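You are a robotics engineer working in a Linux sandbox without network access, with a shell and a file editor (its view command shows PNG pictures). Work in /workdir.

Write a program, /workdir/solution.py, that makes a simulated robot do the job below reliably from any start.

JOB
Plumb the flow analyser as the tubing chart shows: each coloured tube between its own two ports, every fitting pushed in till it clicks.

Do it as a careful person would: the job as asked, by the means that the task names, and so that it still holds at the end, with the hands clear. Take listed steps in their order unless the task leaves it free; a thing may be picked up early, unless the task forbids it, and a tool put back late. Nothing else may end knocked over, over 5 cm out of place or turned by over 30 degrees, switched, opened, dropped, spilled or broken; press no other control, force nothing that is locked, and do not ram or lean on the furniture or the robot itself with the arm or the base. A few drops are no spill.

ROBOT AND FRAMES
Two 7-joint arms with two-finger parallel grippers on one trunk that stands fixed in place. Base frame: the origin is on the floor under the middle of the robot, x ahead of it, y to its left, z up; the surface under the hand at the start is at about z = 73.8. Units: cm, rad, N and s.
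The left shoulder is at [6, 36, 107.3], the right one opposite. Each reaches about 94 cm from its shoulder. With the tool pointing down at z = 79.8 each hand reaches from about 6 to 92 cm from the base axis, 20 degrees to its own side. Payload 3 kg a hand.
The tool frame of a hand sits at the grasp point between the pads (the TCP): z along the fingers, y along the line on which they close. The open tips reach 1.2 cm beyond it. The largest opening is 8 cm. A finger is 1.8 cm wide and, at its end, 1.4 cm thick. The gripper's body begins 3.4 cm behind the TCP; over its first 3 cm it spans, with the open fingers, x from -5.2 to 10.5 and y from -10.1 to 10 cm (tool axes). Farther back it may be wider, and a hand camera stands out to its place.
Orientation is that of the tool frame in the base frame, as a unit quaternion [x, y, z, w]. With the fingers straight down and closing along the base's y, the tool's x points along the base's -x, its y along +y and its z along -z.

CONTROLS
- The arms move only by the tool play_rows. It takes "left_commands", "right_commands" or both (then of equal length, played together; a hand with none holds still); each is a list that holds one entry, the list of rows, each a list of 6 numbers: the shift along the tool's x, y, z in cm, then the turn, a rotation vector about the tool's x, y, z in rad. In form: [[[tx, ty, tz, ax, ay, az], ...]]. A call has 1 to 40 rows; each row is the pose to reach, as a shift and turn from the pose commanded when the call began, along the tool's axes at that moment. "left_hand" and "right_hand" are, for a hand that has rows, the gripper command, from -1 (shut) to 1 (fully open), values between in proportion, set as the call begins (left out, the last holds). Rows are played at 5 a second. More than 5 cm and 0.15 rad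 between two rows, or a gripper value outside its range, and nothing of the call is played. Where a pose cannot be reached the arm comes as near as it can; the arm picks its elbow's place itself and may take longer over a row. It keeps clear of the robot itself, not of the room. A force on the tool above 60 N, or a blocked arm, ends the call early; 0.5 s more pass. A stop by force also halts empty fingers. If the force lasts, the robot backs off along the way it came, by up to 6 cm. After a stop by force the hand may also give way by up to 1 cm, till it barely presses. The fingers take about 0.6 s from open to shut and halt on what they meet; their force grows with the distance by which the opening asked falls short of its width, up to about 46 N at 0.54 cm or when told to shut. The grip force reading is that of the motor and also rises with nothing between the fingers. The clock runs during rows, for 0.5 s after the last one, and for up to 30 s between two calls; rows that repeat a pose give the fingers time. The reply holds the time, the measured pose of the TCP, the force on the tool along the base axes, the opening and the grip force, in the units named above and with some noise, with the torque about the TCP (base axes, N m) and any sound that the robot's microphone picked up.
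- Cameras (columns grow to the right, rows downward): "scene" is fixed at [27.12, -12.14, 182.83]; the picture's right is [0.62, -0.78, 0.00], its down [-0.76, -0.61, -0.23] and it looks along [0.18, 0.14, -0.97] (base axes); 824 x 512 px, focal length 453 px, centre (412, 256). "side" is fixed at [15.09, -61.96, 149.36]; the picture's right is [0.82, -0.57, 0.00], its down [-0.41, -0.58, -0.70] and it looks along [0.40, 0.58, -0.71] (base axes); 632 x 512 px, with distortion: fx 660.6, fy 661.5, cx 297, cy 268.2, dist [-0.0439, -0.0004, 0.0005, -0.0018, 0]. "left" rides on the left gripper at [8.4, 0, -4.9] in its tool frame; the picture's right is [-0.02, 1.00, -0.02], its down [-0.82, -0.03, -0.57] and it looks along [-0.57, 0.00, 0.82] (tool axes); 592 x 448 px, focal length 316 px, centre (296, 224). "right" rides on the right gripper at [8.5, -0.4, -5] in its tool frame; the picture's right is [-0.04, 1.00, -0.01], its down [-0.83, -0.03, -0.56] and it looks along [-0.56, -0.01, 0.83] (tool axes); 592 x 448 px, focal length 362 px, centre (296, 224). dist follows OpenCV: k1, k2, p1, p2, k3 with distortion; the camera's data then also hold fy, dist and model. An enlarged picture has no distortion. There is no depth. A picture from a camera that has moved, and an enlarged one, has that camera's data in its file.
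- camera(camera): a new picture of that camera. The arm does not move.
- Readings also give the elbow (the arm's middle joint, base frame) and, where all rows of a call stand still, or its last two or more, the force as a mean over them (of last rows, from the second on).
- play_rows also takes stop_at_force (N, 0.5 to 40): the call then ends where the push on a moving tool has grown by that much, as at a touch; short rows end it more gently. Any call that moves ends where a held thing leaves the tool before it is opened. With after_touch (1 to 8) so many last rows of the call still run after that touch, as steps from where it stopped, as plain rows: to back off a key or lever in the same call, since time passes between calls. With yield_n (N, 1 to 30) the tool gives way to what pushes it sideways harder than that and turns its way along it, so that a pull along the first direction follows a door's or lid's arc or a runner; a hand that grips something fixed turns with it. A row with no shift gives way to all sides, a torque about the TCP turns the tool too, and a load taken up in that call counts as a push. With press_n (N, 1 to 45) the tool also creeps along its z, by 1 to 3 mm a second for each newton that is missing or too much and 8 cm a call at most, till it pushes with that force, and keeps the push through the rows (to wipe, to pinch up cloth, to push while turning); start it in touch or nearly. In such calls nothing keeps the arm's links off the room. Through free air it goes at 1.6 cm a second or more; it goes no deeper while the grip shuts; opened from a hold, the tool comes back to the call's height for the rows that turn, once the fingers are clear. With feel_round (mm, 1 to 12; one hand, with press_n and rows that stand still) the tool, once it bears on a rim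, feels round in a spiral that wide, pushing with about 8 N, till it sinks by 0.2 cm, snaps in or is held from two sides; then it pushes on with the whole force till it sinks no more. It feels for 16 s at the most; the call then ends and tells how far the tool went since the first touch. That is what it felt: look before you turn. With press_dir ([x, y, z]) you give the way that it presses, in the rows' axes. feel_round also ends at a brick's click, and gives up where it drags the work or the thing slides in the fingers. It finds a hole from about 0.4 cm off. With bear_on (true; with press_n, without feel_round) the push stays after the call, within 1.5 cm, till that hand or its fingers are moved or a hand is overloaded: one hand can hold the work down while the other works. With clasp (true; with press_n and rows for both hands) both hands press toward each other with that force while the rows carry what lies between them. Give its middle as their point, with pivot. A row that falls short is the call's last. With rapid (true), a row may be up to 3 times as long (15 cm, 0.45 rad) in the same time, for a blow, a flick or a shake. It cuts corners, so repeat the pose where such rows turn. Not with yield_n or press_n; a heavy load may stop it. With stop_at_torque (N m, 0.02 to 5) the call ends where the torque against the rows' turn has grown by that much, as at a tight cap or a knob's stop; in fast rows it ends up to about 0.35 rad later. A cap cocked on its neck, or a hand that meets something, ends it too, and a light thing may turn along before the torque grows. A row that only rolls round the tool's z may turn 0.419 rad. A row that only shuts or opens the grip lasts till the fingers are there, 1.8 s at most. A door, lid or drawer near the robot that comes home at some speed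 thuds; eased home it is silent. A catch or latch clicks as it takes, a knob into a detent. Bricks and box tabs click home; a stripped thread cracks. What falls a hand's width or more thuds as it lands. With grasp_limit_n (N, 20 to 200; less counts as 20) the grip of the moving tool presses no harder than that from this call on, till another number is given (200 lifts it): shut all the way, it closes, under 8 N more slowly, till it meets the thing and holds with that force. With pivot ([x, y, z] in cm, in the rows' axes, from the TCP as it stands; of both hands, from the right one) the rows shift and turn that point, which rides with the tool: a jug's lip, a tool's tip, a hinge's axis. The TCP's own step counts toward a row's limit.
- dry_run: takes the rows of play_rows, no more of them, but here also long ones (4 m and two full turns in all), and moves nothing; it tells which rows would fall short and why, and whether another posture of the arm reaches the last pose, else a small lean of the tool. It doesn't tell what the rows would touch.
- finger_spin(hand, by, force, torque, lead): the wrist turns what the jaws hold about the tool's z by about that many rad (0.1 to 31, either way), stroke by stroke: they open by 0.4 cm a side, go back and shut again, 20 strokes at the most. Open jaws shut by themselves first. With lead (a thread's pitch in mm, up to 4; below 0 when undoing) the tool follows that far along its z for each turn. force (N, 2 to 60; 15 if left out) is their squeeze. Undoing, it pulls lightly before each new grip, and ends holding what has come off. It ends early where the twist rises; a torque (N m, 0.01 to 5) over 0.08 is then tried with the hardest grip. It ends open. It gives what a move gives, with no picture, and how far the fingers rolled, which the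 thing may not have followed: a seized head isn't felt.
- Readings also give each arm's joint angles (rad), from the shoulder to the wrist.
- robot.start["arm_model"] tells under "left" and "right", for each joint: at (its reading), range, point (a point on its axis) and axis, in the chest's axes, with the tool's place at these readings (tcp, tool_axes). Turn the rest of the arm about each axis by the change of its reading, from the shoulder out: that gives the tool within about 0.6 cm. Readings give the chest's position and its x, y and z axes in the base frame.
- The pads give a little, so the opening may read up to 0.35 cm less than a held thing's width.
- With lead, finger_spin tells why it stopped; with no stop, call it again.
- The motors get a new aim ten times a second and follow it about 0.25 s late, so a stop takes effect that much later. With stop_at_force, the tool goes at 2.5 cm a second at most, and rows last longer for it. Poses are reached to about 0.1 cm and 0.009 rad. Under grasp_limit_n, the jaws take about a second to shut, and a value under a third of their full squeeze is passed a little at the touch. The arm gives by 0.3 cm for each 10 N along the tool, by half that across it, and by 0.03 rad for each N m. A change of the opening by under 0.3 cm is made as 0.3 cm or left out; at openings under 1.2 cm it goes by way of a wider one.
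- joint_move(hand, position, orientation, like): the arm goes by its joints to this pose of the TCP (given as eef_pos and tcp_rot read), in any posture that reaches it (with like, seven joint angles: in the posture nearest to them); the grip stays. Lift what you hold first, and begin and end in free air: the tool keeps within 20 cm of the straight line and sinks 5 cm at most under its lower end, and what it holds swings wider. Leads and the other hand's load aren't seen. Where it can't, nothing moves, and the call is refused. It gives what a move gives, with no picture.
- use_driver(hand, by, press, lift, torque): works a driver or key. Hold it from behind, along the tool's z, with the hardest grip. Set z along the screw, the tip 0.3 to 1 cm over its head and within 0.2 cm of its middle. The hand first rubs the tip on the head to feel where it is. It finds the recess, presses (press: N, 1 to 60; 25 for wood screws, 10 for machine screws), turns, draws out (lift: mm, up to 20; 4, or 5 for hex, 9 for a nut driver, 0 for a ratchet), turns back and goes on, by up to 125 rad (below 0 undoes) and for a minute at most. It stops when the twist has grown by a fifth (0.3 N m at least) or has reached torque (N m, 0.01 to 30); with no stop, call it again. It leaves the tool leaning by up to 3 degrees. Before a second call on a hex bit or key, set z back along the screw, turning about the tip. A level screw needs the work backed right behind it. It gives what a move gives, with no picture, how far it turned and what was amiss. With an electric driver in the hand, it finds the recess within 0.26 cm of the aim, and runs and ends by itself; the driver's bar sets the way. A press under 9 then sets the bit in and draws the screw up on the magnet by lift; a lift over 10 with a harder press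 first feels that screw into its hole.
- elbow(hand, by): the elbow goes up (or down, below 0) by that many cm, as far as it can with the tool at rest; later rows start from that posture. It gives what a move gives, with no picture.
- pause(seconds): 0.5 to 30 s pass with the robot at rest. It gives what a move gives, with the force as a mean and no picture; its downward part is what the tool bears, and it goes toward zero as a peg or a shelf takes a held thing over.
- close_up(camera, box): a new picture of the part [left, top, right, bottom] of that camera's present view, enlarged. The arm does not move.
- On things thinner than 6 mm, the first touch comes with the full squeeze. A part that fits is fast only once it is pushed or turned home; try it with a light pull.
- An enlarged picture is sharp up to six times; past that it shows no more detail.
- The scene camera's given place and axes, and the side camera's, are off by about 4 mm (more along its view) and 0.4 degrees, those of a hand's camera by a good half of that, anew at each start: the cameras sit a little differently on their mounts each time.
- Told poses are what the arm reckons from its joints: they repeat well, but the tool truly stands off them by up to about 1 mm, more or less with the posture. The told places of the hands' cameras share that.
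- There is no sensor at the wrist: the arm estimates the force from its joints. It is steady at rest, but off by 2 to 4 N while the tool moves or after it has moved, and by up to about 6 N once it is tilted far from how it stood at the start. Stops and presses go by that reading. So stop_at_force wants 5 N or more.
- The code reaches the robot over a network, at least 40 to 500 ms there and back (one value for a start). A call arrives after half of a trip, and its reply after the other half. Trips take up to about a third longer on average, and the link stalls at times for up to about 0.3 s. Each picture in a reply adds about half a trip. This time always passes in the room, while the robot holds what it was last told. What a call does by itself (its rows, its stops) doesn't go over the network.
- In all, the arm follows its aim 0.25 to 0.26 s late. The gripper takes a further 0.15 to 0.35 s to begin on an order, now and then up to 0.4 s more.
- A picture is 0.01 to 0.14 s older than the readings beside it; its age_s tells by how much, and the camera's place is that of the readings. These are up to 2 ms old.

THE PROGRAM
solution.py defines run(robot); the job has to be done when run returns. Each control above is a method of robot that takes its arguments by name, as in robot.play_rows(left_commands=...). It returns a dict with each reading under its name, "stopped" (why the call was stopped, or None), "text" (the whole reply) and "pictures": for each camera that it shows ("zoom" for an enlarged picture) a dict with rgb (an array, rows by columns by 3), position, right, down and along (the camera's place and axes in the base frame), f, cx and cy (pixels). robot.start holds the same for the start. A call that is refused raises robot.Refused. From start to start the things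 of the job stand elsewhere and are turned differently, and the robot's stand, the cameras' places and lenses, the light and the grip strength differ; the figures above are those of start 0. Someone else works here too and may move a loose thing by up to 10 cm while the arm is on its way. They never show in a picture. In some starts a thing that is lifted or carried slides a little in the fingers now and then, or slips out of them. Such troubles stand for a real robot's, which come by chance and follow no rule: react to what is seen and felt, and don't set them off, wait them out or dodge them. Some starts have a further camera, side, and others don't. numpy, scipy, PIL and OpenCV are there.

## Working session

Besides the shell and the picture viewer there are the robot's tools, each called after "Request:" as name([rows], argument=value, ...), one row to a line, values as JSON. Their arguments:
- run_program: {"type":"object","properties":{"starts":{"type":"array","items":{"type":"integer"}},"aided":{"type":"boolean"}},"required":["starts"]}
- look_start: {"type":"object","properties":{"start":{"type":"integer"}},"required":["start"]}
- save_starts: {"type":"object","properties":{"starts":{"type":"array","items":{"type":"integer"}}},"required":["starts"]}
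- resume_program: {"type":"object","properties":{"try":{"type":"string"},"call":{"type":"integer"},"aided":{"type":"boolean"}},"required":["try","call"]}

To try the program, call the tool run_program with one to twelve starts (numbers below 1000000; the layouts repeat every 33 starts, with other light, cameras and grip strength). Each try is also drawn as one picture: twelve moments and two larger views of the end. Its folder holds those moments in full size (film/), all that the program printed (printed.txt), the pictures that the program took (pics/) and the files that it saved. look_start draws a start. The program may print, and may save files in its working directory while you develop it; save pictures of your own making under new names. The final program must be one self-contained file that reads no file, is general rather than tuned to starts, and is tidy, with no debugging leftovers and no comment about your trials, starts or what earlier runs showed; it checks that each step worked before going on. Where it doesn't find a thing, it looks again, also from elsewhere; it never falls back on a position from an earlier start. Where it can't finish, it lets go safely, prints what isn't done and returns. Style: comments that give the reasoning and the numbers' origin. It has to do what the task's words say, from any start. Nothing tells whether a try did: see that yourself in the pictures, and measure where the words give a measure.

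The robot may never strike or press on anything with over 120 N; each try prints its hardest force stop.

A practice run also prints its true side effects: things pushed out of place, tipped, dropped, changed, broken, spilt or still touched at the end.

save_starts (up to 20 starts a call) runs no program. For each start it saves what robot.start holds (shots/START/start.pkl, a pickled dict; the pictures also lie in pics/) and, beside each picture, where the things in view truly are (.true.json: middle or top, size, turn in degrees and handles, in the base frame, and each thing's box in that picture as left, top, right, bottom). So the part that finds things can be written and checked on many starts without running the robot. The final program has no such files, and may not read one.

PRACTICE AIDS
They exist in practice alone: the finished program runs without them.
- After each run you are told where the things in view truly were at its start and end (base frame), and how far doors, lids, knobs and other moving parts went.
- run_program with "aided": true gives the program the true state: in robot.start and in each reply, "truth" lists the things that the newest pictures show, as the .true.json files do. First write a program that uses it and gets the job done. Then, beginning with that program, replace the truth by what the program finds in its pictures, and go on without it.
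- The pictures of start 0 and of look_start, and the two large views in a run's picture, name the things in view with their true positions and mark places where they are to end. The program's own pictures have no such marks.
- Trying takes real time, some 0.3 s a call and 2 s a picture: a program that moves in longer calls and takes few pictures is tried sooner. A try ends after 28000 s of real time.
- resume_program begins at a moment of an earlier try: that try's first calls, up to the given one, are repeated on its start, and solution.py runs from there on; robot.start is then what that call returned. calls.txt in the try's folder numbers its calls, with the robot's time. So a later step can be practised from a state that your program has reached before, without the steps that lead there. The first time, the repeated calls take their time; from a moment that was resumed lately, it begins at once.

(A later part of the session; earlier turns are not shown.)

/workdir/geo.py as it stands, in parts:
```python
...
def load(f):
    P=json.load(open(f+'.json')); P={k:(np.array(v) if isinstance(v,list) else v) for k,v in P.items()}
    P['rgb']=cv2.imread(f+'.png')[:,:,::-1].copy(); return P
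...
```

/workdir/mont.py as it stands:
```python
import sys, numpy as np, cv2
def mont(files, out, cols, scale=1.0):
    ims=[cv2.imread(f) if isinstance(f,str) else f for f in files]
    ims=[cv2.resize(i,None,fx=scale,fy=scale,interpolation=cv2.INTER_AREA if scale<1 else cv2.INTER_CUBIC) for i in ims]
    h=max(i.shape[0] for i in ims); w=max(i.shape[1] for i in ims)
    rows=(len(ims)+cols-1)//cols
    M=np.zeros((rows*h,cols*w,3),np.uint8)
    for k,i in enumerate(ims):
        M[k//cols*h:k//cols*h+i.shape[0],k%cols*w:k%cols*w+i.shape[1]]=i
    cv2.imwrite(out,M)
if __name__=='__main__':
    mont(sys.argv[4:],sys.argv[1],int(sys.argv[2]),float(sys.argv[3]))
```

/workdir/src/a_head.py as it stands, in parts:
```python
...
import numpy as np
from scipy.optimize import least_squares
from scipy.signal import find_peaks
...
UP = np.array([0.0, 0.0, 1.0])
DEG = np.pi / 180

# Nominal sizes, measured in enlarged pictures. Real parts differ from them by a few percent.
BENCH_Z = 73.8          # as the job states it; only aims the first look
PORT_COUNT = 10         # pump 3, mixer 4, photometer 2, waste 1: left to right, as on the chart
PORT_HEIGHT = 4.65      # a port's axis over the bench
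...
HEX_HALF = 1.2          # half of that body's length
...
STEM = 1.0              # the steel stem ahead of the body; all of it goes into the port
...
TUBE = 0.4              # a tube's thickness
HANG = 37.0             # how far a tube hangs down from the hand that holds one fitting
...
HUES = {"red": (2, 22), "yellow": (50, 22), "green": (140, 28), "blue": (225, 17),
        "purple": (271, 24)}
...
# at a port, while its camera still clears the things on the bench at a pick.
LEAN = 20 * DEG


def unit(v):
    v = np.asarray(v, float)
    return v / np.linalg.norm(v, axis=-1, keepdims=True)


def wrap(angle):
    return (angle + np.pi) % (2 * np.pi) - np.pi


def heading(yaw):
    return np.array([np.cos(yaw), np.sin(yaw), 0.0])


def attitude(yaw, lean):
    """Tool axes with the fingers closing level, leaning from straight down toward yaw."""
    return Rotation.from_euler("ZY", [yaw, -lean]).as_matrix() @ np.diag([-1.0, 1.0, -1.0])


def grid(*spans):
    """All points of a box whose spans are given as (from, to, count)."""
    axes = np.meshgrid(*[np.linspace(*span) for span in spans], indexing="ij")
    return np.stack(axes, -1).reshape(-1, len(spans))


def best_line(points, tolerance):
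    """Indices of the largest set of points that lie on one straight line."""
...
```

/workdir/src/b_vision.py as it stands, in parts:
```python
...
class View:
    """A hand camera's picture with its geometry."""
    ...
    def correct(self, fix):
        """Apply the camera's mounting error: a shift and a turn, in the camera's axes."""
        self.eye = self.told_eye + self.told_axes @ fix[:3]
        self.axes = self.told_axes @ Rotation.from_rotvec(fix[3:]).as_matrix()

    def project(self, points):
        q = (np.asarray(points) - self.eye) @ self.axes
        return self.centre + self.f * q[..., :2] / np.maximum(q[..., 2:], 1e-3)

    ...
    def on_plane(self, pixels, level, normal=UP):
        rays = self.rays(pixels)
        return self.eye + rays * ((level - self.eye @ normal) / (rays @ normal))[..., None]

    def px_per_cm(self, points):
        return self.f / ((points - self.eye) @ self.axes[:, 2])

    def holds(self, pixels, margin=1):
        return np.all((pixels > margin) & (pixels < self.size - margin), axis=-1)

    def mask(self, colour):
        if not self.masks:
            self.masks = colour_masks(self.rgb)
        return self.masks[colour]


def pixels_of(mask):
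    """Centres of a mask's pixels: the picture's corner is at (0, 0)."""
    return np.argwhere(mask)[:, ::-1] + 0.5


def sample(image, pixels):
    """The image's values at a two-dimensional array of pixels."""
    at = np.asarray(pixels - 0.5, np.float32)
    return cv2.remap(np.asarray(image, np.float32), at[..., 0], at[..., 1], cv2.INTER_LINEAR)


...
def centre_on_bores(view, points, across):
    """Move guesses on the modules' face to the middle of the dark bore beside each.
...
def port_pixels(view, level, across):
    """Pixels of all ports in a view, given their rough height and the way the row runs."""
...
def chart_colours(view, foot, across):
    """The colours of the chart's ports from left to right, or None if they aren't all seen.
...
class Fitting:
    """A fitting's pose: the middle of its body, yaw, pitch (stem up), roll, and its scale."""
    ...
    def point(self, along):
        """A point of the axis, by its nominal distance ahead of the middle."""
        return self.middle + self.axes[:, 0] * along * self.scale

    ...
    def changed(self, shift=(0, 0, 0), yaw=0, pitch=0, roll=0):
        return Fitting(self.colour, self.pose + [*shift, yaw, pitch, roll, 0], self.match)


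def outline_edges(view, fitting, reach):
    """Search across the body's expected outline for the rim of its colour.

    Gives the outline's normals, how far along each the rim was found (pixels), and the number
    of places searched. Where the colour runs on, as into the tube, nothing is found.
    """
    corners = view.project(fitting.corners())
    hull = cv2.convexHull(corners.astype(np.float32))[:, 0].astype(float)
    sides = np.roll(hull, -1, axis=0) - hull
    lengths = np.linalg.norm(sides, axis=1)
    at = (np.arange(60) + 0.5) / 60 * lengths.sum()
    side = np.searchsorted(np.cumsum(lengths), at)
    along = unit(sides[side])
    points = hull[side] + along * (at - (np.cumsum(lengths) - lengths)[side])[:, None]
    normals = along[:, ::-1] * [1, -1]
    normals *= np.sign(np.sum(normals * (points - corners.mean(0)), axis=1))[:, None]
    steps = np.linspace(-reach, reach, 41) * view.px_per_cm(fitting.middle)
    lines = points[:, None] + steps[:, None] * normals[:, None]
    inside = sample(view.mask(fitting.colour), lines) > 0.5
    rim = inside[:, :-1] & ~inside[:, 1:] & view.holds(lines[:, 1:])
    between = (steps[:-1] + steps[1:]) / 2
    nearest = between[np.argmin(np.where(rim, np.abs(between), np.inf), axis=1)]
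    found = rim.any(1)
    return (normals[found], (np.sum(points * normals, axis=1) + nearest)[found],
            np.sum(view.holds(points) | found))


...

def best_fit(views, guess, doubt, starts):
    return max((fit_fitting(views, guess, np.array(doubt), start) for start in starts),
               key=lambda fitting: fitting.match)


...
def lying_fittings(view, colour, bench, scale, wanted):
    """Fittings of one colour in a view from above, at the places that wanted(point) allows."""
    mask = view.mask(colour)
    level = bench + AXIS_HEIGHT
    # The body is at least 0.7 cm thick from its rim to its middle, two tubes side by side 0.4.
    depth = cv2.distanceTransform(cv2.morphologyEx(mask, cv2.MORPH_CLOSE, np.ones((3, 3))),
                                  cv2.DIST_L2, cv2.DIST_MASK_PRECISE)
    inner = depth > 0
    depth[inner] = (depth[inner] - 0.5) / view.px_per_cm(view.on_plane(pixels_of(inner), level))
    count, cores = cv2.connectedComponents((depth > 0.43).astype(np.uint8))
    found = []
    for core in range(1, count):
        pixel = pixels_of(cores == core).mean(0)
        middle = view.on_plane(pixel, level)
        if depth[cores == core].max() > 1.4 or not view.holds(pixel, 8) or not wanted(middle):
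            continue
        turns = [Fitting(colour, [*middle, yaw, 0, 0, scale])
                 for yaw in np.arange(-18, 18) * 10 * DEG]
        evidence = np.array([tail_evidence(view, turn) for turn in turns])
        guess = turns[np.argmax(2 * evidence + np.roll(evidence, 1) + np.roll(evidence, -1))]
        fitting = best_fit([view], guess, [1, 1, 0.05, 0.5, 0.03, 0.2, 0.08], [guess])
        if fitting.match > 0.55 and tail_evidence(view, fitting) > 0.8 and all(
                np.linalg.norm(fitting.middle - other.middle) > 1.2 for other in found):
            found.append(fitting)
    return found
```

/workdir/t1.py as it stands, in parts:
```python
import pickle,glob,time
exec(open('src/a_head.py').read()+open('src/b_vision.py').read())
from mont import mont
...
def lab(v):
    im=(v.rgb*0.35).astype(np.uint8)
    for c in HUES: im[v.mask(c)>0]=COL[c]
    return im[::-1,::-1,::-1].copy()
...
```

```bash
cd /workdir && python3 - <<'E'
s=open('src/b_vision.py').read()
a=s.index('def outline_edges'); b=s.index('def best_fit')
s=s[:a]+'''class Outline:
    """The rim of a fitting's colour in a view, searched for across its expected outline.

    Where the colour runs on, as into the tube, no rim is found.
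    """

    def __init__(self, view, fitting, reach):
        self.view, self.px_per_cm = view, view.px_per_cm(fitting.middle)
        self.blur = 0.02 + 0.5 / self.px_per_cm
        corners = view.project(fitting.corners())
        hull = cv2.convexHull(corners.astype(np.float32), returnPoints=False)[:, 0]
        hull = np.append(hull, hull[0])
        sides = np.diff(corners[hull], axis=0)
        way = np.append(0, np.cumsum(np.linalg.norm(sides, axis=1)))
        # Sixty places round the outline, each as a blend of two of the body's corners.
        part, side = np.modf(np.interp((np.arange(60) + 0.5) / 60, way / way[-1], range(len(way))))
        part, side, pure = part[:, None], side.astype(int), np.eye(len(corners))
        blend = (1 - part) * pure[hull[side]] + part * pure[hull[side + 1]]
        points = blend @ corners
        normals = unit(sides[side])[:, ::-1] * [1, -1]
        normals *= np.sign(np.sum(normals * (points - corners.mean(0)), axis=1))[:, None]
        steps = np.linspace(-1, 1, 41) * (reach + self.blur) * self.px_per_cm
        lines = points[:, None] + steps[:, None] * normals[:, None]
        inside = sample(view.mask(fitting.colour), lines) > 0.5
        rim = inside[:, :-1] & ~inside[:, 1:] & view.holds(lines[:, 1:])
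        between = (steps[:-1] + steps[1:]) / 2
        nearest = between[np.argmin(np.where(rim, np.abs(between), np.inf), axis=1)]
        found = rim.any(1)
        self.blend, self.normals = blend[found], normals[found]
        self.rim = (points + normals * nearest[:, None])[found]
        self.searched = max(np.sum(view.holds(points) | found), 20)

    def gaps(self, corners):
        """How far the outline of a body with these corners is from the rim, in blur widths."""
        off = self.blend @ self.view.project(corners) - self.rim
        return np.sum(off * self.normals, axis=1) / self.px_per_cm / self.blur


def fit_fitting(views, guess, doubt, start):
    """Fit the body's outline to the views. doubt: how far each number of the guess may be off.

    The result's match is the share of the outline that was found where the fit puts it,
    in the view where that share is least.
    """
    def misfit(pose, slack):
        # A Cauchy loss discounts shadows and crossing tubes. Neighbouring rim points err
        # alike, so each counts for a quarter of a measurement.
        corners = Fitting(guess.colour, pose).corners()
        gap = np.concatenate([outline.gaps(corners) for outline in outlines])
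        robust = np.sign(gap) * slack * np.sqrt(np.log1p((gap / slack) ** 2))
        return np.concatenate([robust / 2, (pose - guess.pose) / doubt])

    fitting = Fitting(guess.colour, start.pose)
    if all(view.holds(view.project(fitting.middle), -40) for view in views):
        for reach, slack in ((0.6, 4), (0.4, 2.5), (0.25, 1.5), (0.15, 1)):
            outlines = [Outline(view, fitting, reach) for view in views]
            fitting = Fitting(guess.colour, least_squares(
                misfit, fitting.pose, args=(slack,), x_scale=doubt, max_nfev=8).x)
        fitting.match = min(np.sum(np.abs(outline.gaps(fitting.corners())) < 2) / outline.searched
                            for outline in outlines)
    return fitting


'''+s[b:]
open('src/b_vision.py','w').write(s)
E
python3 t1.py
cat > t3.py <<'E'
exec(open('t1.py').read().split("if __name__")[0])
ims=[]
for d,k in (('runs/010_start15',4),('runs/010_start12',4),('runs/010_start3',3)):
    l=pickle.load(open(d+'/log.pkl','rb'))[k]
    v=View(l['P'],np.zeros(6)); A=np.pad(v.rgb[...,::-1],((30,30),(30,30),(0,0))); M=np.pad(lab(v)[::-1,::-1],((30,30),(30,30),(0,0)))
    T=[t for t in l['r']['truth'] if 'fitting' in t['name'] and v.holds(v.project(t['centre']),8)]
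    for I in (A,M):
      for t in T:
        x,y=v.project(t['centre']).astype(int); ims.append(I[y:y+60,x:x+60].copy())
mont(ims,'my/a.png',8,2.2)
E
python3 t3.py
```

```text
runs/010_start12 [7, 10]
   5 5 r 0.2/1 m0.93 s1.04|r 0.2/3 m0.93 s1.03|y 0.2/-1 m0.88 s1.04|y 0.2/-1 m0.90 s1.02|p 0.2/2 m0.92 s1.00 1.7
   8 8 r 0.4/2 m0.90 s1.00|r 0.2/1 m0.83 s1.03|g 0.5/-1 m1.00 s1.01|g 0.4/0 m0.95 s1.01|b 0.3/1 m0.88 s1.03|b 0.2/-0 m0.90 s1.05|p 0.1/-2 m0.92 s1.01|p 0.2/1 m0.90 s1.01 2.5
runs/010_start15 [9, 10]
   6 5 r 0.2/-0 m1.00 s1.00|r 0.4/1 m1.00 s1.00|y 0.3/2 m0.85 s1.00|y 0.4/1 m0.87 s0.98|p 0.5/-1 m0.66 s0.95 1.6
   8 6 r 0.7/2 m0.82 s0.97|r 0.6/-0 m0.80 s1.02|g 0.6/-2 m0.82 s0.98|b 0.4/-1 m0.82 s1.01|b 0.5/-1 m0.82 s1.00|p 0.5/0 m0.82 s1.00 1.9
runs/010_start16 [7, 7]
   9 9 r 0.2/-1 m1.00 s0.92|r 0.3/-0 m1.00 s0.93|y 0.1/-1 m1.00 s0.97|y 0.2/-1 m1.00 s0.98|g 0.3/3 m0.92 s0.91|b 0.3/2 m1.00 s0.99|b 0.2/-0 m1.00 s0.98|p 0.3/1 m0.90 s0.91|p 0.4/-1 m0.83 s0.95 2.9
   7 7 r 0.3/-0 m0.85 s0.99|g 0.1/-0 m0.83 s0.96|g 0.1/2 m0.83 s0.97|b 0.2/1 m0.87 s0.98|b 0.1/-0 m0.87 s0.99|p 0.1/0 m0.92 s0.93|p 0.2/-0 m0.90 s0.95 2.3
runs/010_start3 [9, 7]
   8 8 r 0.2/0 m0.92 s1.02|r 0.2/0 m0.92 s1.00|y 0.3/-0 m0.87 s1.00|y 0.3/-1 m0.83 s1.01|b 0.4/0 m0.98 s1.01|b 0.5/-181 m1.00 s1.01|p 0.3/0 m0.85 s0.99|p 0.3/-0 m0.83 s1.01 2.6
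   6 6 g 0.1/1 m0.88 s0.98|g 0.1/0 m0.90 s0.98|b 0.2/1 m0.87 s1.00|b 0.2/1 m0.85 s1.01|p 0.4/-1 m1.00 s1.00|p 0.4/1 m1.00 s1.00 2.0
runs/010_start4 [10, 9]
   8 8 r 0.5/-2 m0.88 s0.96|r 0.6/-2 m1.00 s0.95|y 0.4/0 m1.00 s1.00|y 0.4/-0 m1.00 s1.00|b 0.4/1 m1.00 s0.99|b 0.5/-1 m1.00 s0.99|p 0.5/-1 m0.93 s0.97|p 0.5/-0 m0.93 s0.96 2.6
   8 8 r 0.6/-4 m0.98 s0.92|r 0.6/-2 m0.93 s0.94|g 0.3/-0 m1.00 s0.97|g 0.4/0 m1.00 s0.97|b 0.4/-1 m0.97 s0.95|b 0.4/-1 m0.88 s0.99|p 0.3/0 m1.00 s1.01|p 0.4/1 m1.00 s1.02 2.6
runs/010_start9 [7, 10]
   5 5 r 0.2/-1 m0.88 s0.96|r 0.1/-0 m0.88 s0.97|y 0.1/-0 m0.85 s0.98|y 0.1/-2 m0.85 s0.99|p 0.4/1 m0.97 s0.94 1.6
   8 8 r 0.0/0 m1.00 s1.01|y 0.2/-2 m1.00 s0.97|g 0.3/-0 m0.92 s0.95|g 0.3/0 m0.87 s0.99|b 0.3/1 m0.98 s0.95|b 0.3/0 m0.95 s0.97|p 0.2/-1 m1.00 s0.98|p 0.1/-0 m1.00 s0.97 2.6
```

View /workdir/my/a.png

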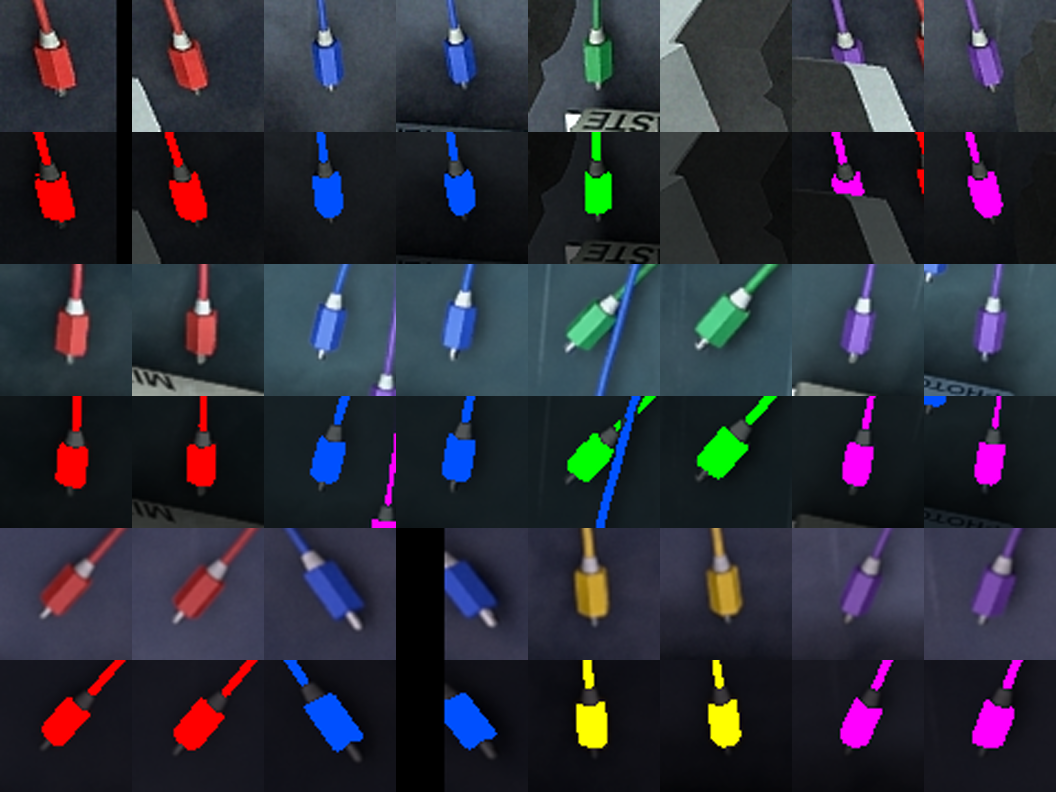

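```bash
cd /workdir && sed -i 's/not view.holds(pixel, 8) or/not view.holds(pixel, 30) or/' src/b_vision.py && cat > src/c_hand.py <<'E'


# ---------------------------------------------------------------------------------- moving

class Trouble(Exception):
    """A step hasn't worked; the text says how that showed."""


class Hand:
    """One arm with its gripper and camera. place, yaw and lean are the commanded pose."""

    def __init__(self, robot, side):
        self.robot, self.side, self.reply = robot, side, robot.start
        self.sign = 1 if side == "left" else -1
        self.shoulder = np.array(robot.start["chest position"]) + [6, 36 * self.sign, 0]
        self.rest_joints = self.read("joint angles")
        self.yaw = 0.0
        self.adopt_pose()
        self.fix = np.zeros(6)
        view = View(robot.start["pictures"][side], self.fix)
        self.eye = (view.eye - self.place) @ self.axes
        along = view.axes[:, 2] @ self.axes
        self.squint = np.arctan2(-along[0], along[2])
        self.hold = None

    def read(self, name):
        return np.array(self.reply[f"{self.side}_{name}"], float)

    def measured(self):
        return self.read("eef_pos"), Rotation.from_quat(self.read("tcp_rot")).as_matrix()

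    def adopt_pose(self):
        """Take the measured pose for the commanded one, as the robot does after a stop."""
        self.place, self.axes = self.measured()
        self.yaw += wrap(np.arctan2(-self.axes[0, 1], self.axes[1, 1]) - self.yaw)
        self.lean = np.arctan2(self.axes[:, 2] @ heading(self.yaw), -self.axes[2, 2])

    def stretch(self, place, yaw, lean):
        """The distance from shoulder to wrist that a pose needs.

        By the arm model, the wrist is 20.7 cm behind the TCP and 8.8 cm off the tool's axis.
        """
        axis = attitude(yaw, lean)[:, 2]
        span = self.shoulder - place + 20.7 * axis
        return np.hypot(span @ axis, np.linalg.norm(np.cross(span, axis)) - 8.8)

    def move(self, place, yaw=None, lean=None, opening=None, pace=3.5, settle=0, **guard):
        """Go there in a straight line, at pace cm a row, and stand still for settle rows."""
        start = np.array([*self.place, self.yaw, self.lean])
        goal = np.array([*place, self.yaw if yaw is None else yaw,
                         self.lean if lean is None else lean])
        way = goal - start
        count = 1 + int(max(np.linalg.norm(way[:3]) / pace, np.linalg.norm(way[3:]) / 0.12))
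        poses = [start + way * min(row / count, 1) for row in range(1, count + settle + 1)]
        orders = dict(guard)
        if opening is not None:
            orders[f"{self.side}_hand"] = opening / 4 - 1
        # Twenty rows to a call keep each turn well under half a circle.
        for first in range(0, len(poses), 20):
            part = poses[first:first + 20]
            orders[f"{self.side}_commands"] = [[np.append(
                (pose[:3] - self.place) @ self.axes,
                Rotation.from_matrix(self.axes.T @ attitude(*pose[3:])).as_rotvec()).tolist()
                for pose in part]]
            self.reply = self.robot.play_rows(**orders)
            self.place, (self.yaw, self.lean) = part[-1][:3], part[-1][3:]
            self.axes = attitude(self.yaw, self.lean)
            dbg_move(self)  #DBG
            give = 0.6 + GIVE * 1.5 * np.linalg.norm(self.read("force"))
            if self.reply["stopped"] or np.linalg.norm(self.read("eef_pos") - self.place) > give:
                self.adopt_pose()
                raise Trouble(f"the {self.side} arm stopped: {self.reply['stopped'] or 'short'}")

    def grip(self, opening):
        """Set the fingers and wait for them: they start up to 0.75 s late."""
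        self.move(self.place, opening=opening, settle=4)
        return float(self.read("opening"))

    def travel(self, place, yaw, lean, opening=None):
        """Go there with an empty hand, at a height that clears the modules."""
        if self.place[2] < SAFE_Z - 1:
            self.move([*self.place[:2], SAFE_Z])
        self.move([*place[:2], max(place[2], SAFE_Z)], yaw, lean, opening)
        if place[2] < SAFE_Z:
            self.move(place)

    def park(self):
        """Wait out to the side, clear of the other arm."""
        place = self.shoulder + [34, 16 * self.sign, 0]
        if np.linalg.norm(place - self.place) > 2:
            self.travel(place, 0, 0)

    def view(self, box=None):
        """A new picture, once the arm has come to rest; with a box, an enlarged one."""
        self.reply = self.robot.pause(seconds=0.5)
        if box is None:
            reply = self.robot.camera(camera=self.side)
        else:
            reply = self.robot.close_up(camera=self.side, box=box)
        dbg_view(reply)  #DBG
        return View(reply["pictures"][self.side if box is None else "zoom"], self.fix)

    def pose_to_see(self, eye, target, yaw):
        """The pose that puts the camera at eye, with the target half way up its picture."""
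        sight = np.subtract(target, eye)
        lean = np.arctan2(sight @ heading(yaw), -sight[2]) - self.squint
        return eye - attitude(yaw, lean) @ self.eye, yaw, lean

    def close_up(self, points):
        """An enlarged picture that shows these points, as far as the camera sees them."""
        lens = View(self.robot.start["pictures"][self.side], np.zeros(6))
        place, axes = self.start_pose
        pixels = lens.project(place + (points - self.place) @ self.axes @ axes.T)
        low, high = np.clip([pixels.min(0), pixels.max(0)], 0, lens.size)
        half = lens.size * max(*((high - low) / lens.size), 0.25) / 2
        middle = np.clip((low + high) / 2, half, lens.size - half)
        return self.view([int(edge) for edge in (*(middle - half), *(middle + half))])

    def note_hold(self, fitting):
        self.hold = (fitting, *self.measured())

    def held(self, place=None, axes=None):
        """Where the held fitting is now, or would be with the hand in another pose."""
        if place is None:
            place, axes = self.measured()
        fitting, noted_place, noted_axes = self.hold
        turn = axes @ noted_axes.T
        yaw, dip, roll = Rotation.from_matrix(turn @ fitting.axes).as_euler("ZYX")
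        middle = place + turn @ (fitting.middle - noted_place)
        return Fitting(fitting.colour, [*middle, yaw, -dip, roll, fitting.scale])
E
sed -i 's/^        self.fix = np.zeros(6)$/        self.start_pose = self.measured()\n        self.fix = np.zeros(6)/' src/c_hand.py
cat > src/d_survey.py <<'E'


# ---------------------------------------------------------------------------------- surveying

class Panel:
    """The row of ports from left to right, and a frame on the bench under its middle:
    out from the modules' face, to the left, and up."""

    def __init__(self, ports):
        self.ports = ports[np.argsort(-ports[:, 1])]
        self.left = unit((self.ports[0] - self.ports[-1]) * [1, 1, 0])
        self.ahead = np.cross(self.left, UP)
        self.yaw = np.arctan2(self.ahead[1], self.ahead[0])
        self.origin = (self.ports[0] + self.ports[-1]) / 2 - PORT_HEIGHT * UP
        self.bench = self.origin[2]
        self.axes = np.array([-self.ahead, self.left, UP])
        self.sides = self.local(self.ports)[:, 1]

    def at(self, out, side, up):
        return self.origin + np.array([out, side, up]) @ self.axes

    def local(self, points):
        return (points - self.origin) @ self.axes.T


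def adjust_bundle(sightings):
    """The ports' places and both cameras' mounting errors, from (hand's number, view, pixels)."""
    def cloud(level):
        return np.vstack([view.on_plane(pixels, level) for _, view, pixels in sightings])

    # At the ports' true height, the rays from all views meet.
    points = cloud(max(BENCH_Z + PORT_HEIGHT + np.arange(-3, 3, 0.1),
                       key=lambda level: len(cKDTree(cloud(level)).query_pairs(0.7))))
    heaps = fclusterdata(points, 1.2, "distance")
    ports = np.array([np.median(points[heaps == heap], axis=0)
                      for heap, count in Counter(heaps).items() if count > 1])
    if len(ports) != PORT_COUNT:
        return None
    gaps, owners = cKDTree(ports).query(points)
    cuts = np.cumsum([len(pixels) for _, _, pixels in sightings])
    design = np.column_stack([np.ones(PORT_COUNT), ports[:, 1]])

    def misfit(numbers):
        fixes, places = numbers[:12].reshape(2, 6), numbers[12:].reshape(-1, 3)
        errors = []
        for (hand, view, pixels), owner in zip(sightings, np.split(owners, cuts)):
            view.correct(fixes[hand] * MOUNT_DOUBT)
            seen = places[owner]
            errors.append((view.project(seen) - pixels) / view.px_per_cm(seen)[:, None])
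        # A sighting is as good as the arm's pose, 0.05 cm; the row is straight and level.
        bow = places[:, 0] - design @ np.linalg.lstsq(design, places[:, 0], rcond=None)[0]
        return np.concatenate([np.vstack(errors)[gaps < 1.2].ravel() / 0.05, numbers[:12],
                               bow / 0.1, (places[:, 2] - places[:, 2].mean()) / 0.1])

    numbers = least_squares(misfit, np.append(np.zeros(12), ports), loss="soft_l1", f_scale=2).x
    dbg("bundle", [len(s[2]) for s in sightings], "rms", np.std(misfit(numbers)), numbers[:12])  #DBG
    return numbers[12:].reshape(-1, 3), numbers[:12].reshape(2, 6) * MOUNT_DOUBT


def survey(hands):
    """Find the ports: roughly from afar, then closely from three sides with each hand."""
    def sight(number, eye, target, across):
        hand = hands[number]
        yaw = np.arctan2(*np.subtract(target, eye)[1::-1])
        hand.travel(*hand.pose_to_see(eye, target, yaw), opening=8)
        view = hand.view()
        pixels = port_pixels(view, level, across)
        sightings.append((number, view, pixels))
        return view.on_plane(pixels, level)

    level, sightings, rough = BENCH_Z + PORT_HEIGHT, [], np.zeros((0, 3))
    for shift in (0, 8, -6):
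        for number, hand in enumerate(hands):
            eye, target = [38 + shift, 26 * hand.sign, level + 24], [75, 16 * hand.sign, level]
            rough = np.vstack([rough, sight(number, eye, target, heading(90 * DEG))])
        row = rough[best_line(rough, 1.0)]
        if len(row) < PORT_COUNT:
            continue
        panel = Panel(row)
        for number, hand in enumerate(hands):
            hands[1 - number].park()
            for side, swing, rise in ((22, 25, 50), (16, 0, 30), (10, -30, 42)):
                target = panel.at(0, hand.sign * (side + shift), PORT_HEIGHT)
                toward = heading(panel.yaw + hand.sign * swing * DEG)
                eye = target + 26 * (np.sin(rise * DEG) * UP - np.cos(rise * DEG) * toward)
                sight(number, eye, target, panel.left)
        found = adjust_bundle(sightings)
        if found:
            ports, (hands[0].fix, hands[1].fix) = found
            return Panel(ports)
    raise Trouble("the ten ports weren't found")


def read_chart(hands, panel):
    """The colour of each port. The chart stands about 20 cm behind the modules' face."""
    for out, side, up in ((22, 0, 34), (16, 6, 30), (16, -6, 30), (30, 0, 40)):
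        eye = panel.at(out, side, up)
        hand, other = hands if eye[1] > 0 else hands[::-1]
        other.park()
        hand.travel(*hand.pose_to_see(eye, panel.at(-20, side, 16), panel.yaw), opening=8)
        colours = chart_colours(hand.view(), panel.at(-20, 0, 0), panel.left)
        if colours:
            return colours
    raise Trouble("the chart couldn't be read")
E
python3 - <<'E'
s=open('/workdir/src/a_head.py').read()
s=s.replace('from scipy.optimize','from scipy.cluster.hierarchy import fclusterdata\nfrom scipy.optimize')
s=s.replace('''LEAN = 20 * DEG
''','''LEAN = 20 * DEG
SAFE_Z = BENCH_Z + 17   # the things on the modules reach 13 cm over the bench
REACH = 70.0            # from shoulder to wrist; the straight arm has 71.9 cm
GIVE = 0.035            # how far the arm gives for each newton
MOUNT_DOUBT = np.array([0.25, 0.25, 0.35, 0.25 * DEG, 0.25 * DEG, 0.25 * DEG])  # as stated
''')
open('/workdir/src/a_head.py','w').write(s)
E
cat > src/e_job.py <<'E'


# ---------------------------------------------------------------------------------- the job

class Job:
    def __init__(self, robot):
        self.hands = [Hand(robot, "left"), Hand(robot, "right")]
        self.panel = survey(self.hands)
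        self.colours = read_chart(self.hands, self.panel)
        self.home = set()
        self.scale = 1.0
        dbg("panel", self.panel.origin, self.panel.yaw / DEG, self.panel.sides, self.colours)  #DBG

    def hand_for(self, poses):
        hand, other = sorted(self.hands, key=lambda h: max(h.stretch(*pose) for pose in poses))
        other.park()
        return hand

    def open_ports(self, colour):
        return [i for i, c in enumerate(self.colours) if c == colour and i not in self.home]

    def loose(self, point):
        return 0.5 < self.panel.local(point)[0] < 40

    def scan(self, colours, stations):
        panel, fittings, tubes = self.panel, [], {colour: np.zeros((0, 3)) for colour in HUES}
        for side in stations:
            eye = panel.at(26, side, 40)
            hand = self.hand_for([(eye, panel.yaw, 0)])
            hand.travel(*hand.pose_to_see(eye, panel.at(11, side, 0), panel.yaw), opening=8)
            view = hand.view()
            for colour in HUES:
                points = view.on_plane(pixels_of(view.mask(colour))[::3], panel.bench + TUBE / 2)
                tubes[colour] = np.vstack([tubes[colour], points[panel.local(points)[:, 0] > 0]])
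            for colour in colours:
                for new in lying_fittings(view, colour, panel.bench, self.scale, self.loose):
                    if all(np.linalg.norm(new.middle - old.middle) > 1.2 for old in fittings):
                        fittings.append(new)
            if len(fittings) >= sum(len(self.open_ports(colour)) for colour in colours):
                break
        dbg("scan", [(f.colour[0], *panel.local(f.middle)[:2].round().astype(int).tolist(), round((f.yaw - panel.yaw) / DEG)) for f in fittings])  #DBG
        return fittings, tubes

    def pick(self, hand, fitting):
        panel = self.panel
        eye = fitting.middle + 26 * UP - 7 * panel.ahead
        hand.travel(*hand.pose_to_see(eye, fitting.middle + 4 * panel.ahead, panel.yaw), opening=8)
        top = hand.view()
        near = lying_fittings(top, fitting.colour, panel.bench, self.scale, self.loose)
        near = [other for other in near if np.linalg.norm(other.middle - fitting.middle) < 2.5]
        if not near:
            raise Trouble("the fitting has moved")
        fitting = near[0]
        dbg_fit("top", fitting)  #DBG
        hand.travel(fitting.point(-0.6) + 7 * UP, fitting.yaw, LEAN, opening=3)
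        views = [top, hand.view()]
        fitting = best_fit(views, fitting, [0.5, 0.5, 0.5, 0.2, 0.2, 0.3, 0.04],
                           [fitting, fitting.changed((0, 0, 0.5), roll=0.4)])
        dbg_fit("two", fitting)  #DBG
        if fitting.match < 0.5:
            raise Trouble("the fitting has moved")
        place = fitting.point(-0.6) + 0.8 * UP
        hand.move(place + 5 * UP, fitting.yaw)
        hand.move(place, stop_at_force=12)
        opening = hand.grip(0)
        dbg("grasp", opening, hand.read("force"), hand.read("grip_force"))  #DBG
        if not 1.15 < opening < 1.7:
            raise Trouble("the fingers didn't close on the fitting")
        hand.note_hold(fitting)

    def see_held(self, hand, also=()):
        guess = hand.held()
        frame = guess.middle + grid((-1.3, 1.3, 2), (-1.3, 1.3, 2), (-1.3, 1.3, 2))
        view = hand.close_up(np.vstack([frame, *also]))
        starts = [guess.changed(pitch=pitch, roll=roll) for pitch in (0, -0.25, 0.25)
                  for roll in (0, 30 * DEG)]
        fitting = best_fit([view], guess, [0.3, 0.3, 0.3, 0.03, 0.15, 1, 0.01], starts)
        dbg_fit("held", fitting, guess)  #DBG
        if fitting.match < 0.5:
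            raise Trouble("the fitting isn't seen in the fingers")
        hand.note_hold(fitting)
        return view

    def push(self, hand, home, limit):
        ahead = self.panel.ahead
        rest, snapped, extra = hand.read("force"), False, 0
        log = []  #DBG
        while extra < 3:
            force = hand.read("force") - rest
            off = hand.read("eef_pos") - home
            log.append(f"{off @ ahead:.2f}:{-force @ ahead:.0f}" + ("*" if extra == 1 else ""))  #DBG
            if -force @ ahead > limit or off @ ahead > 0.4:
                break
            off -= 0.025 * force
            hand.move(hand.place + 0.2 * ahead - 0.8 * (off - (off @ ahead) * ahead))
            snapped = snapped or "snap" in hand.reply["text"]
            extra += snapped
        dbg("push", snapped, " ".join(log), "| off", self.panel.axes @ (hand.read("eef_pos") - home), "F", self.panel.axes @ (hand.read("force") - rest), hand.read("opening"))  #DBG
        return snapped

    def insert(self, hand, index):
        panel = self.panel
        port = panel.ports[index]
        for nudge in ((0, 0), (0, 0.15), (0, -0.15)):
            hand.move(panel.at(9, panel.sides[index] + 2.5 * hand.sign, PORT_HEIGHT + 6.5),
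                      panel.yaw, LEAN, stop_at_force=10)
            view = self.see_held(hand, [port + grid((0, 0, 1), (-1.2, 1.2, 2), (-1.2, 1.2, 2))])
            (seen,), (clarity,) = centre_on_bores(view, port[None], panel.left)
            dbg("port", index, panel.axes @ (seen - port), clarity)  #DBG
            aim = (seen if clarity > 0.35 else port) + np.array(nudge) @ panel.axes[1:]
            held = hand.held()
            yaw, lean = hand.yaw + wrap(panel.yaw - held.yaw), hand.lean - held.pitch
            home = aim - hand.held(np.zeros(3), attitude(yaw, lean)).point(HEX_HALF)
            hand.move(home - 3 * panel.ahead, yaw, lean, stop_at_force=10)
            hand.move(home - (STEM + 0.6) * panel.ahead, settle=3)
            if self.push(hand, home, 30):
                break
            self.see_held(hand)
            dbg("nose", panel.axes @ (hand.held().point(HEX_HALF) - aim))  #DBG
            hand.move(home - 3 * panel.ahead, pace=0.5)
        else:
            raise Trouble("the fitting didn't snap in")
        hand.move(hand.read("eef_pos"))
        hand.grip(2.6)
        hand.hold = None
        self.home.add(index)
        hand.move(hand.place + 6 * UP - 1.5 * panel.ahead)

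    def step(self):
        panel = self.panel
        begun = [colour for colour in HUES if len(self.open_ports(colour)) == 1]
        if begun:
            side = np.mean([s for s, c in zip(panel.sides, self.colours) if c == begun[0]])
            fittings, tubes = self.scan(begun[:1], (side, 22, -22))
        else:
            fittings, tubes = self.scan([c for c in HUES if self.open_ports(c)], (22, -22))
        if not fittings:
            raise Trouble("no loose fitting is seen")
        order = ["red", "yellow", "blue", "green", "purple"]
        fitting = min(fittings, key=lambda f: order.index(f.colour) * 100 - panel.local(f.middle)[0])
        own = np.sign(np.mean((tubes[fitting.colour] - fitting.middle) @ heading(fitting.yaw + np.pi / 2)))
        index = self.open_ports(fitting.colour)[-1 if own > 0 else 0]
        hand = self.hand_for([(fitting.middle, fitting.yaw, LEAN), (panel.ports[index], panel.yaw, LEAN)])
        dbg("==", fitting.colour, index, hand.side, "own", own, "t", hand.reply["t"])  #DBG
        self.active = hand
        self.pick(hand, fitting)
        if begun:
            hand.move([*hand.place[:2], panel.bench + 11], stop_at_force=10)
        else:
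            hand.move([*hand.place[:2], panel.bench + 12], stop_at_force=10)
            hand.move(panel.at(14, panel.local(hand.place)[1], HANG + 7), panel.yaw, stop_at_force=10)
            side = panel.sides[index] + own * 13
            hand.move(panel.at(10, side, HANG + 7), pace=2, settle=8)
            hand.move(panel.at(10, side, HANG - 6), pace=1.5)
            hand.move(panel.at(9, panel.sides[index] + own * 4, 16), pace=1.5)
        self.insert(hand, index)


def run(robot):
    job = Job(robot)
    for _ in range(12):
        if len(job.home) == PORT_COUNT:
            break
        try:
            job.step()
        except Trouble as trouble:
            print(trouble)
            dbg("TROUBLE", trouble)  #DBG
            hand = job.active
            if hand.hold:
                hand.move(job.panel.at(14, job.panel.local(hand.place)[1], 2), stop_at_force=10)
            hand.grip(3)
            hand.hold = None
            hand.move(hand.place + 6 * UP)
    job.scan([], (0,))  #DBG
    for hand in job.hands:
        hand.park()
    print("home", sorted(job.home))
E
cat > src/z_dbg.py <<'E'


_D = dict(truth=[], f=None, calls=0)
def _fmt(x):
    if isinstance(x, np.ndarray) and x.ndim: return "[" + " ".join(f"{v:.2f}" for v in x.ravel()) + "]"
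    if isinstance(x, (float, np.floating, np.ndarray)): return f"{float(x):.2f}"
    return str(x).replace("'", "").replace(", ", ",")
def dbg(*a):
    if _D["f"] is None: _D["f"] = open("dbg.txt", "w")
    _D["f"].write(f"#{_D['calls']} " + " ".join(_fmt(x) for x in a) + "\n"); _D["f"].flush()
def dbg_move(hand):
    r = hand.reply
    heard = [l for l in r["text"].split("\n") if l.startswith("heard") and l != "heard: snap"]
    if r["stopped"] or heard: dbg("MOVE", hand.side, r["stopped"], heard, hand.read("eef_pos"), hand.place, hand.read("force"), hand.read("opening"))
def dbg_view(reply):
    _D["truth"] = reply.get("truth") or []
def dbg_fit(name, f, guess=None):
    T = [t for t in _D["truth"] if t["name"].startswith(f.colour) and "fitting" in t["name"]]
    out = [name, f"m{f.match:.2f} s{f.scale:.3f} p{f.pitch / DEG:.0f} r{f.roll / DEG % 60:.0f}"]
    if guess is not None: out += ["vs guess", f.middle - guess.middle, f"y{wrap(f.yaw - guess.yaw) / DEG:.1f}"]
    if T:
        t = min(T, key=lambda t: np.linalg.norm(t["centre"] - f.middle))
        out += ["err", f.point(.1) - t["centre"], f"y{wrap(f.yaw - (t['yaw'] + 90) * DEG) / DEG:.0f} truep{t['tilt'] - 90}"]
    dbg(*out)
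class _Count:
    def __init__(s, r): s._r = r
    def __getattr__(s, k):
        v = getattr(s._r, k)
        if k in ("start", "Refused"): return v
        def call(**kw):
            _D["calls"] += 1
            return v(**kw)
        return call
_run = run
def run(robot):
    _run(_Count(robot))
E
cat > build.sh <<'E'
#!/bin/bash
# build.sh [final]
cd /workdir
if [ "$1" = final ]; then cat src/[a-y]_*.py | grep -v '#DBG$' > solution.py; else cat src/[a-z]_*.py > solution.py; fi
python3 -c "import ast;ast.parse(open('solution.py').read())" && wc -l solution.py
E
chmod +x build.sh; ./build.sh
```

```text
818 solution.py
```

Request:
run_program(starts=[0,3,16], aided=true)

```text
start 0: the program ran to its end; ended at 408 s after 263 calls; force stops 0; side effects: none; picture: runs/011_start0/film.png
truly, at the start (base frame, cm): red analyser tube middle [44.0, 8.5, 74.1]; red tube fitting middle [52.4, 16.0, 74.5], turned -70.0 degrees; red tube fitting middle [55.2, 8.1, 74.5], turned -70.0 degrees; blue analyser tube middle [50.4, -16.1, 74.1]; blue tube fitting middle [61.5, -14.1, 74.5], turned -102.0 degrees; blue tube fitting middle [59.8, -22.3, 74.5], turned -102.0 degrees; yellow analyser tube middle [51.3, 36.9, 74.1]; yellow tube fitting middle [61.7, 41.0, 74.5], turned -91.0 degrees; yellow tube fitting middle [61.7, 32.6, 74.5], turned -91.0 degrees; green analyser tube middle [39.1, -21.6, 74.1]; green tube fitting middle [49.7, -18.0, 74.6], turned -93.0 degrees; green tube fitting middle [49.3, -26.4, 74.5], turned -93.0 degrees; purple analyser tube middle [46.0, -6.3, 74.1]; purple tube fitting middle [56.5, -2.1, 74.5], turned -90.0 degrees; purple tube fitting middle [56.4, -10.5, 74.5], turned -90.0 degrees
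truly, at the end (base frame, cm): red analyser tube middle [58.2, 17.5, 75.8]; red tube fitting middle [65.3, 30.6, 78.4], turned -90.0 degrees; red tube fitting middle [66.7, 6.2, 78.5], turned -87.0 degrees; blue analyser tube middle [50.4, -16.1, 74.1]; blue tube fitting middle [61.5, -14.1, 74.5], turned -102.0 degrees; blue tube fitting middle [59.8, -22.3, 74.5], turned -102.0 degrees; yellow analyser tube middle [52.6, 3.1, 75.1]; yellow tube fitting middle [52.2, 16.2, 74.5], turned -28.0 degrees; yellow tube fitting middle [66.9, 1.6, 78.4], turned -87.0 degrees; green analyser tube middle [39.1, -21.6, 74.1]; green tube fitting middle [49.7, -18.0, 74.6], turned -93.0 degrees; green tube fitting middle [49.3, -26.4, 74.5], turned -93.0 degrees; purple analyser tube middle [46.0, -6.3, 74.1]; purple tube fitting middle [56.5, -2.1, 74.5], turned -90.0 degrees; purple tube fitting middle [56.4, -10.5, 74.5], turned -90.0 degrees; amber link tube middle [54.0, 80.2, 76.6], turned -87.0 degrees
the left arm stopped: stopped in row 2 (left hand): the force on the tool changed by as much as was asked; the commanded pose now lies on the row's line, as far along as the tool got
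the left arm stopped: short
the left arm stopped: short
the left arm stopped: short
the left arm stopped: short
the left arm stopped: short
the left arm stopped: short
the left arm stopped: short
the left arm stopped: short
home [0, 4, 5]

start 3: the program crashed; ended at 491 s after 325 calls; force stops 2, the hardest at 93 N; side effects: fia red tube is still touched; picture: runs/011_start3/film.png
truly, at the start (base frame, cm): red analyser tube middle [51.1, 29.6, 73.8]; red tube fitting middle [62.0, 27.0, 74.2], turned -124.0 degrees; red tube fitting middle [57.3, 20.2, 74.1], turned -125.0 degrees; blue analyser tube middle [45.1, -9.4, 73.7]; blue tube fitting middle [51.4, -0.1, 74.1], turned -56.0 degrees; blue tube fitting middle [56.1, -7.0, 74.1], turned -56.0 degrees; yellow analyser tube middle [54.2, 36.0, 73.8]; yellow tube fitting middle [63.0, 42.8, 74.1], turned -75.0 degrees; yellow tube fitting middle [65.6, 34.7, 74.1], turned -75.0 degrees; green analyser tube middle [52.9, -25.1, 73.7]; green tube fitting middle [60.7, -16.9, 74.1], turned -66.0 degrees; green tube fitting middle [64.1, -24.6, 74.1], turned -66.0 degrees; purple analyser tube middle [54.1, 11.2, 73.7]; purple tube fitting middle [65.4, 11.4, 74.1], turned -111.0 degrees; purple tube fitting middle [62.5, 3.6, 74.1], turned -111.0 degrees
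truly, at the end (base frame, cm): red analyser tube middle [63.2, 30.6, 83.5]; red tube fitting middle [68.9, 41.4, 78.4], turned -81.0 degrees; red tube fitting middle [70.1, 17.3, 78.2], turned -94.0 degrees; blue analyser tube middle [45.1, -9.4, 73.7]; blue tube fitting middle [51.4, -0.1, 74.1], turned -56.0 degrees; blue tube fitting middle [56.1, -7.0, 74.1], turned -56.0 degrees; yellow analyser tube middle [52.3, 27.1, 73.7]; yellow tube fitting middle [57.0, 36.3, 74.1], turned -51.0 degrees; yellow tube fitting middle [63.1, 32.0, 74.1], turned -51.0 degrees; green analyser tube middle [52.9, -25.1, 73.7]; green tube fitting middle [60.7, -16.9, 74.1], turned -66.0 degrees; green tube fitting middle [64.1, -24.6, 74.1], turned -66.0 degrees; purple analyser tube middle [54.1, 11.2, 73.7]; purple tube fitting middle [65.4, 11.4, 74.1], turned -111.0 degrees; purple tube fitting middle [62.5, 3.6, 74.1], turned -111.0 degrees
the fitting didn't snap in
the fitting didn't snap in
the left arm stopped: stopped in row 1 (left hand): the force on the tool changed by as much as was asked; the commanded pose now lies on the row's line, as far along as the tool got
the left arm stopped: stopped in row 3 (left hand): the force on the tool passed its limit at 74 N (the readings are from after the stop); the commanded pose is now the measured one
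Traceback (most recent call last):
  File "solution.py", line 769, in run
    job.step()
    ~~~~~~~~^^
  File "solution.py", line 740, in step
    fittings, tubes = self.scan([c for c in HUES if self.open_ports(c)], (22, -22))
                      ~~~~~~~~~^^^^^^^^^^^^^^^^^^^^^^^^^^^^^^^^^^^^^^^^^^^^^^^^^^^^
  File "solution.py", line 634, in scan
    hand.travel(*hand.pose_to_see(eye, panel.at(11, side, 0), panel.yaw), opening=8)
    ~~~~~~~~~~~^^^^^^^^^^^^^^^^^^^^^^^^^^^^^^^^^^^^^^^^^^^^^^^^^^^^^^^^^^^^^^^^^^^^^
  File "solution.py", line 452, in travel
    self.move([*self.place[:2], SAFE_Z])
    ~~~~~~~~~^^^^^^^^^^^^^^^^^^^^^^^^^^^
  File "solution.py", line 442, in move
    raise Trouble(f"the {self.side} arm stopped: {self.reply['stopped'] or 'short'}")
<run_path>.Trouble: the left arm stopped: stopped in row 3 (left hand): the force on the tool passed its limit at 74 N (the readings are from after the stop); the commanded pose is now the measured one

During handling of the above exception, another exception occurred:

Traceback (most recent call last):
  File "solution.py", line 818, in run
    _run(_Count(robot))
    ~~~~^^^^^^^^^^^^^^^
  File "solution.py", line 778, in run
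    hand.move(hand.place + 6 * UP)
    ~~~~~~~~~^^^^^^^^^^^^^^^^^^^^^
  File "solution.py", line 442, in move
    raise Trouble(f"the {self.side} arm stopped: {self.reply['stopped'] or 'short'}")
<run_path>.Trouble: the left arm stopped: stopped in row 2 (left hand): the force on the tool passed its limit at 93 N (the readings are from after the stop); the commanded pose is now the measured one

start 16: the program crashed; ended at 702 s after 446 calls; force stops 0; side effects: fia purple a is still touched; picture: runs/011_start16/film.png
truly, at the start (base frame, cm): red analyser tube middle [51.2, 9.5, 73.4]; red tube fitting middle [59.5, 17.0, 73.8], turned -70.0 degrees; red tube fitting middle [62.4, 9.1, 73.8], turned -70.0 degrees; blue analyser tube middle [49.6, -17.7, 73.4]; blue tube fitting middle [58.2, -10.5, 73.8], turned -72.0 degrees; blue tube fitting middle [60.7, -18.5, 73.8], turned -72.0 degrees; yellow analyser tube middle [43.7, 31.6, 73.4]; yellow tube fitting middle [54.9, 31.0, 73.8], turned -115.0 degrees; yellow tube fitting middle [51.3, 23.4, 73.8], turned -115.0 degrees; green analyser tube middle [62.3, -31.9, 73.4]; green tube fitting middle [72.5, -27.2, 73.8], turned -87.0 degrees; green tube fitting middle [72.9, -35.6, 73.8], turned -87.0 degrees; purple analyser tube middle [57.1, -0.7, 73.4]; purple tube fitting middle [68.1, 1.2, 73.8], turned -102.0 degrees; purple tube fitting middle [66.3, -7.0, 73.8], turned -102.0 degrees; tubing chart middle [97.2, -8.8, 89.2], turned -82.0 degrees
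truly, at the end (base frame, cm): red analyser tube middle [63.7, 19.4, 75.3]; red tube fitting middle [70.3, 32.3, 77.6], turned -83.0 degrees; red tube fitting middle [73.0, 8.1, 77.6], turned -84.0 degrees; blue analyser tube middle [62.1, 19.0, 75.4]; blue tube fitting middle [70.9, 27.5, 77.6], turned -84.0 degrees; blue tube fitting middle [72.5, 12.6, 77.7], turned -83.0 degrees; yellow analyser tube middle [63.3, 12.1, 75.3]; yellow tube fitting middle [71.4, 22.6, 77.6], turned -83.0 degrees; yellow tube fitting middle [73.5, 3.6, 77.6], turned -84.0 degrees; green analyser tube middle [64.7, -7.5, 75.3]; green tube fitting middle [74.0, -1.4, 77.6], turned -84.0 degrees; green tube fitting middle [75.2, -11.7, 77.6], turned -84.0 degrees; purple analyser tube middle [62.6, -27.3, 74.3]; purple tube fitting middle [64.2, -18.4, 74.9], turned -85.0 degrees; purple tube fitting middle [77.0, -28.2, 77.6], turned -84.0 degrees; tubing chart middle [97.2, -8.8, 89.2], turned -82.0 degrees
the fitting isn't seen in the fingers
Traceback (most recent call last):
  File "solution.py", line 769, in run
    job.step()
    ~~~~~~~~^^
  File "solution.py", line 760, in step
    self.insert(hand, index)
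    ~~~~~~~~~~~^^^^^^^^^^^^^
  File "solution.py", line 722, in insert
    self.see_held(hand)
    ~~~~~~~~~~~~~^^^^^^
  File "solution.py", line 684, in see_held
    raise Trouble("the fitting isn't seen in the fingers")
<run_path>.Trouble: the fitting isn't seen in the fingers

During handling of the above exception, another exception occurred:

Traceback (most recent call last):
  File "solution.py", line 818, in run
    _run(_Count(robot))
    ~~~~^^^^^^^^^^^^^^^
  File "solution.py", line 775, in run
    hand.move(job.panel.at(14, job.panel.local(hand.place)[1], 2), stop_at_force=10)
    ~~~~~~~~~^^^^^^^^^^^^^^^^^^^^^^^^^^^^^^^^^^^^^^^^^^^^^^^^^^^^^^^^^^^^^^^^^^^^^^^
  File "solution.py", line 442, in move
    raise Trouble(f"the {self.side} arm stopped: {self.reply['stopped'] or 'short'}")
<run_path>.Trouble: the right arm stopped: stopped in row 4 (right hand): the force on the tool changed by as much as was asked; the commanded pose now lies on the row's line, as far along as the tool got
```

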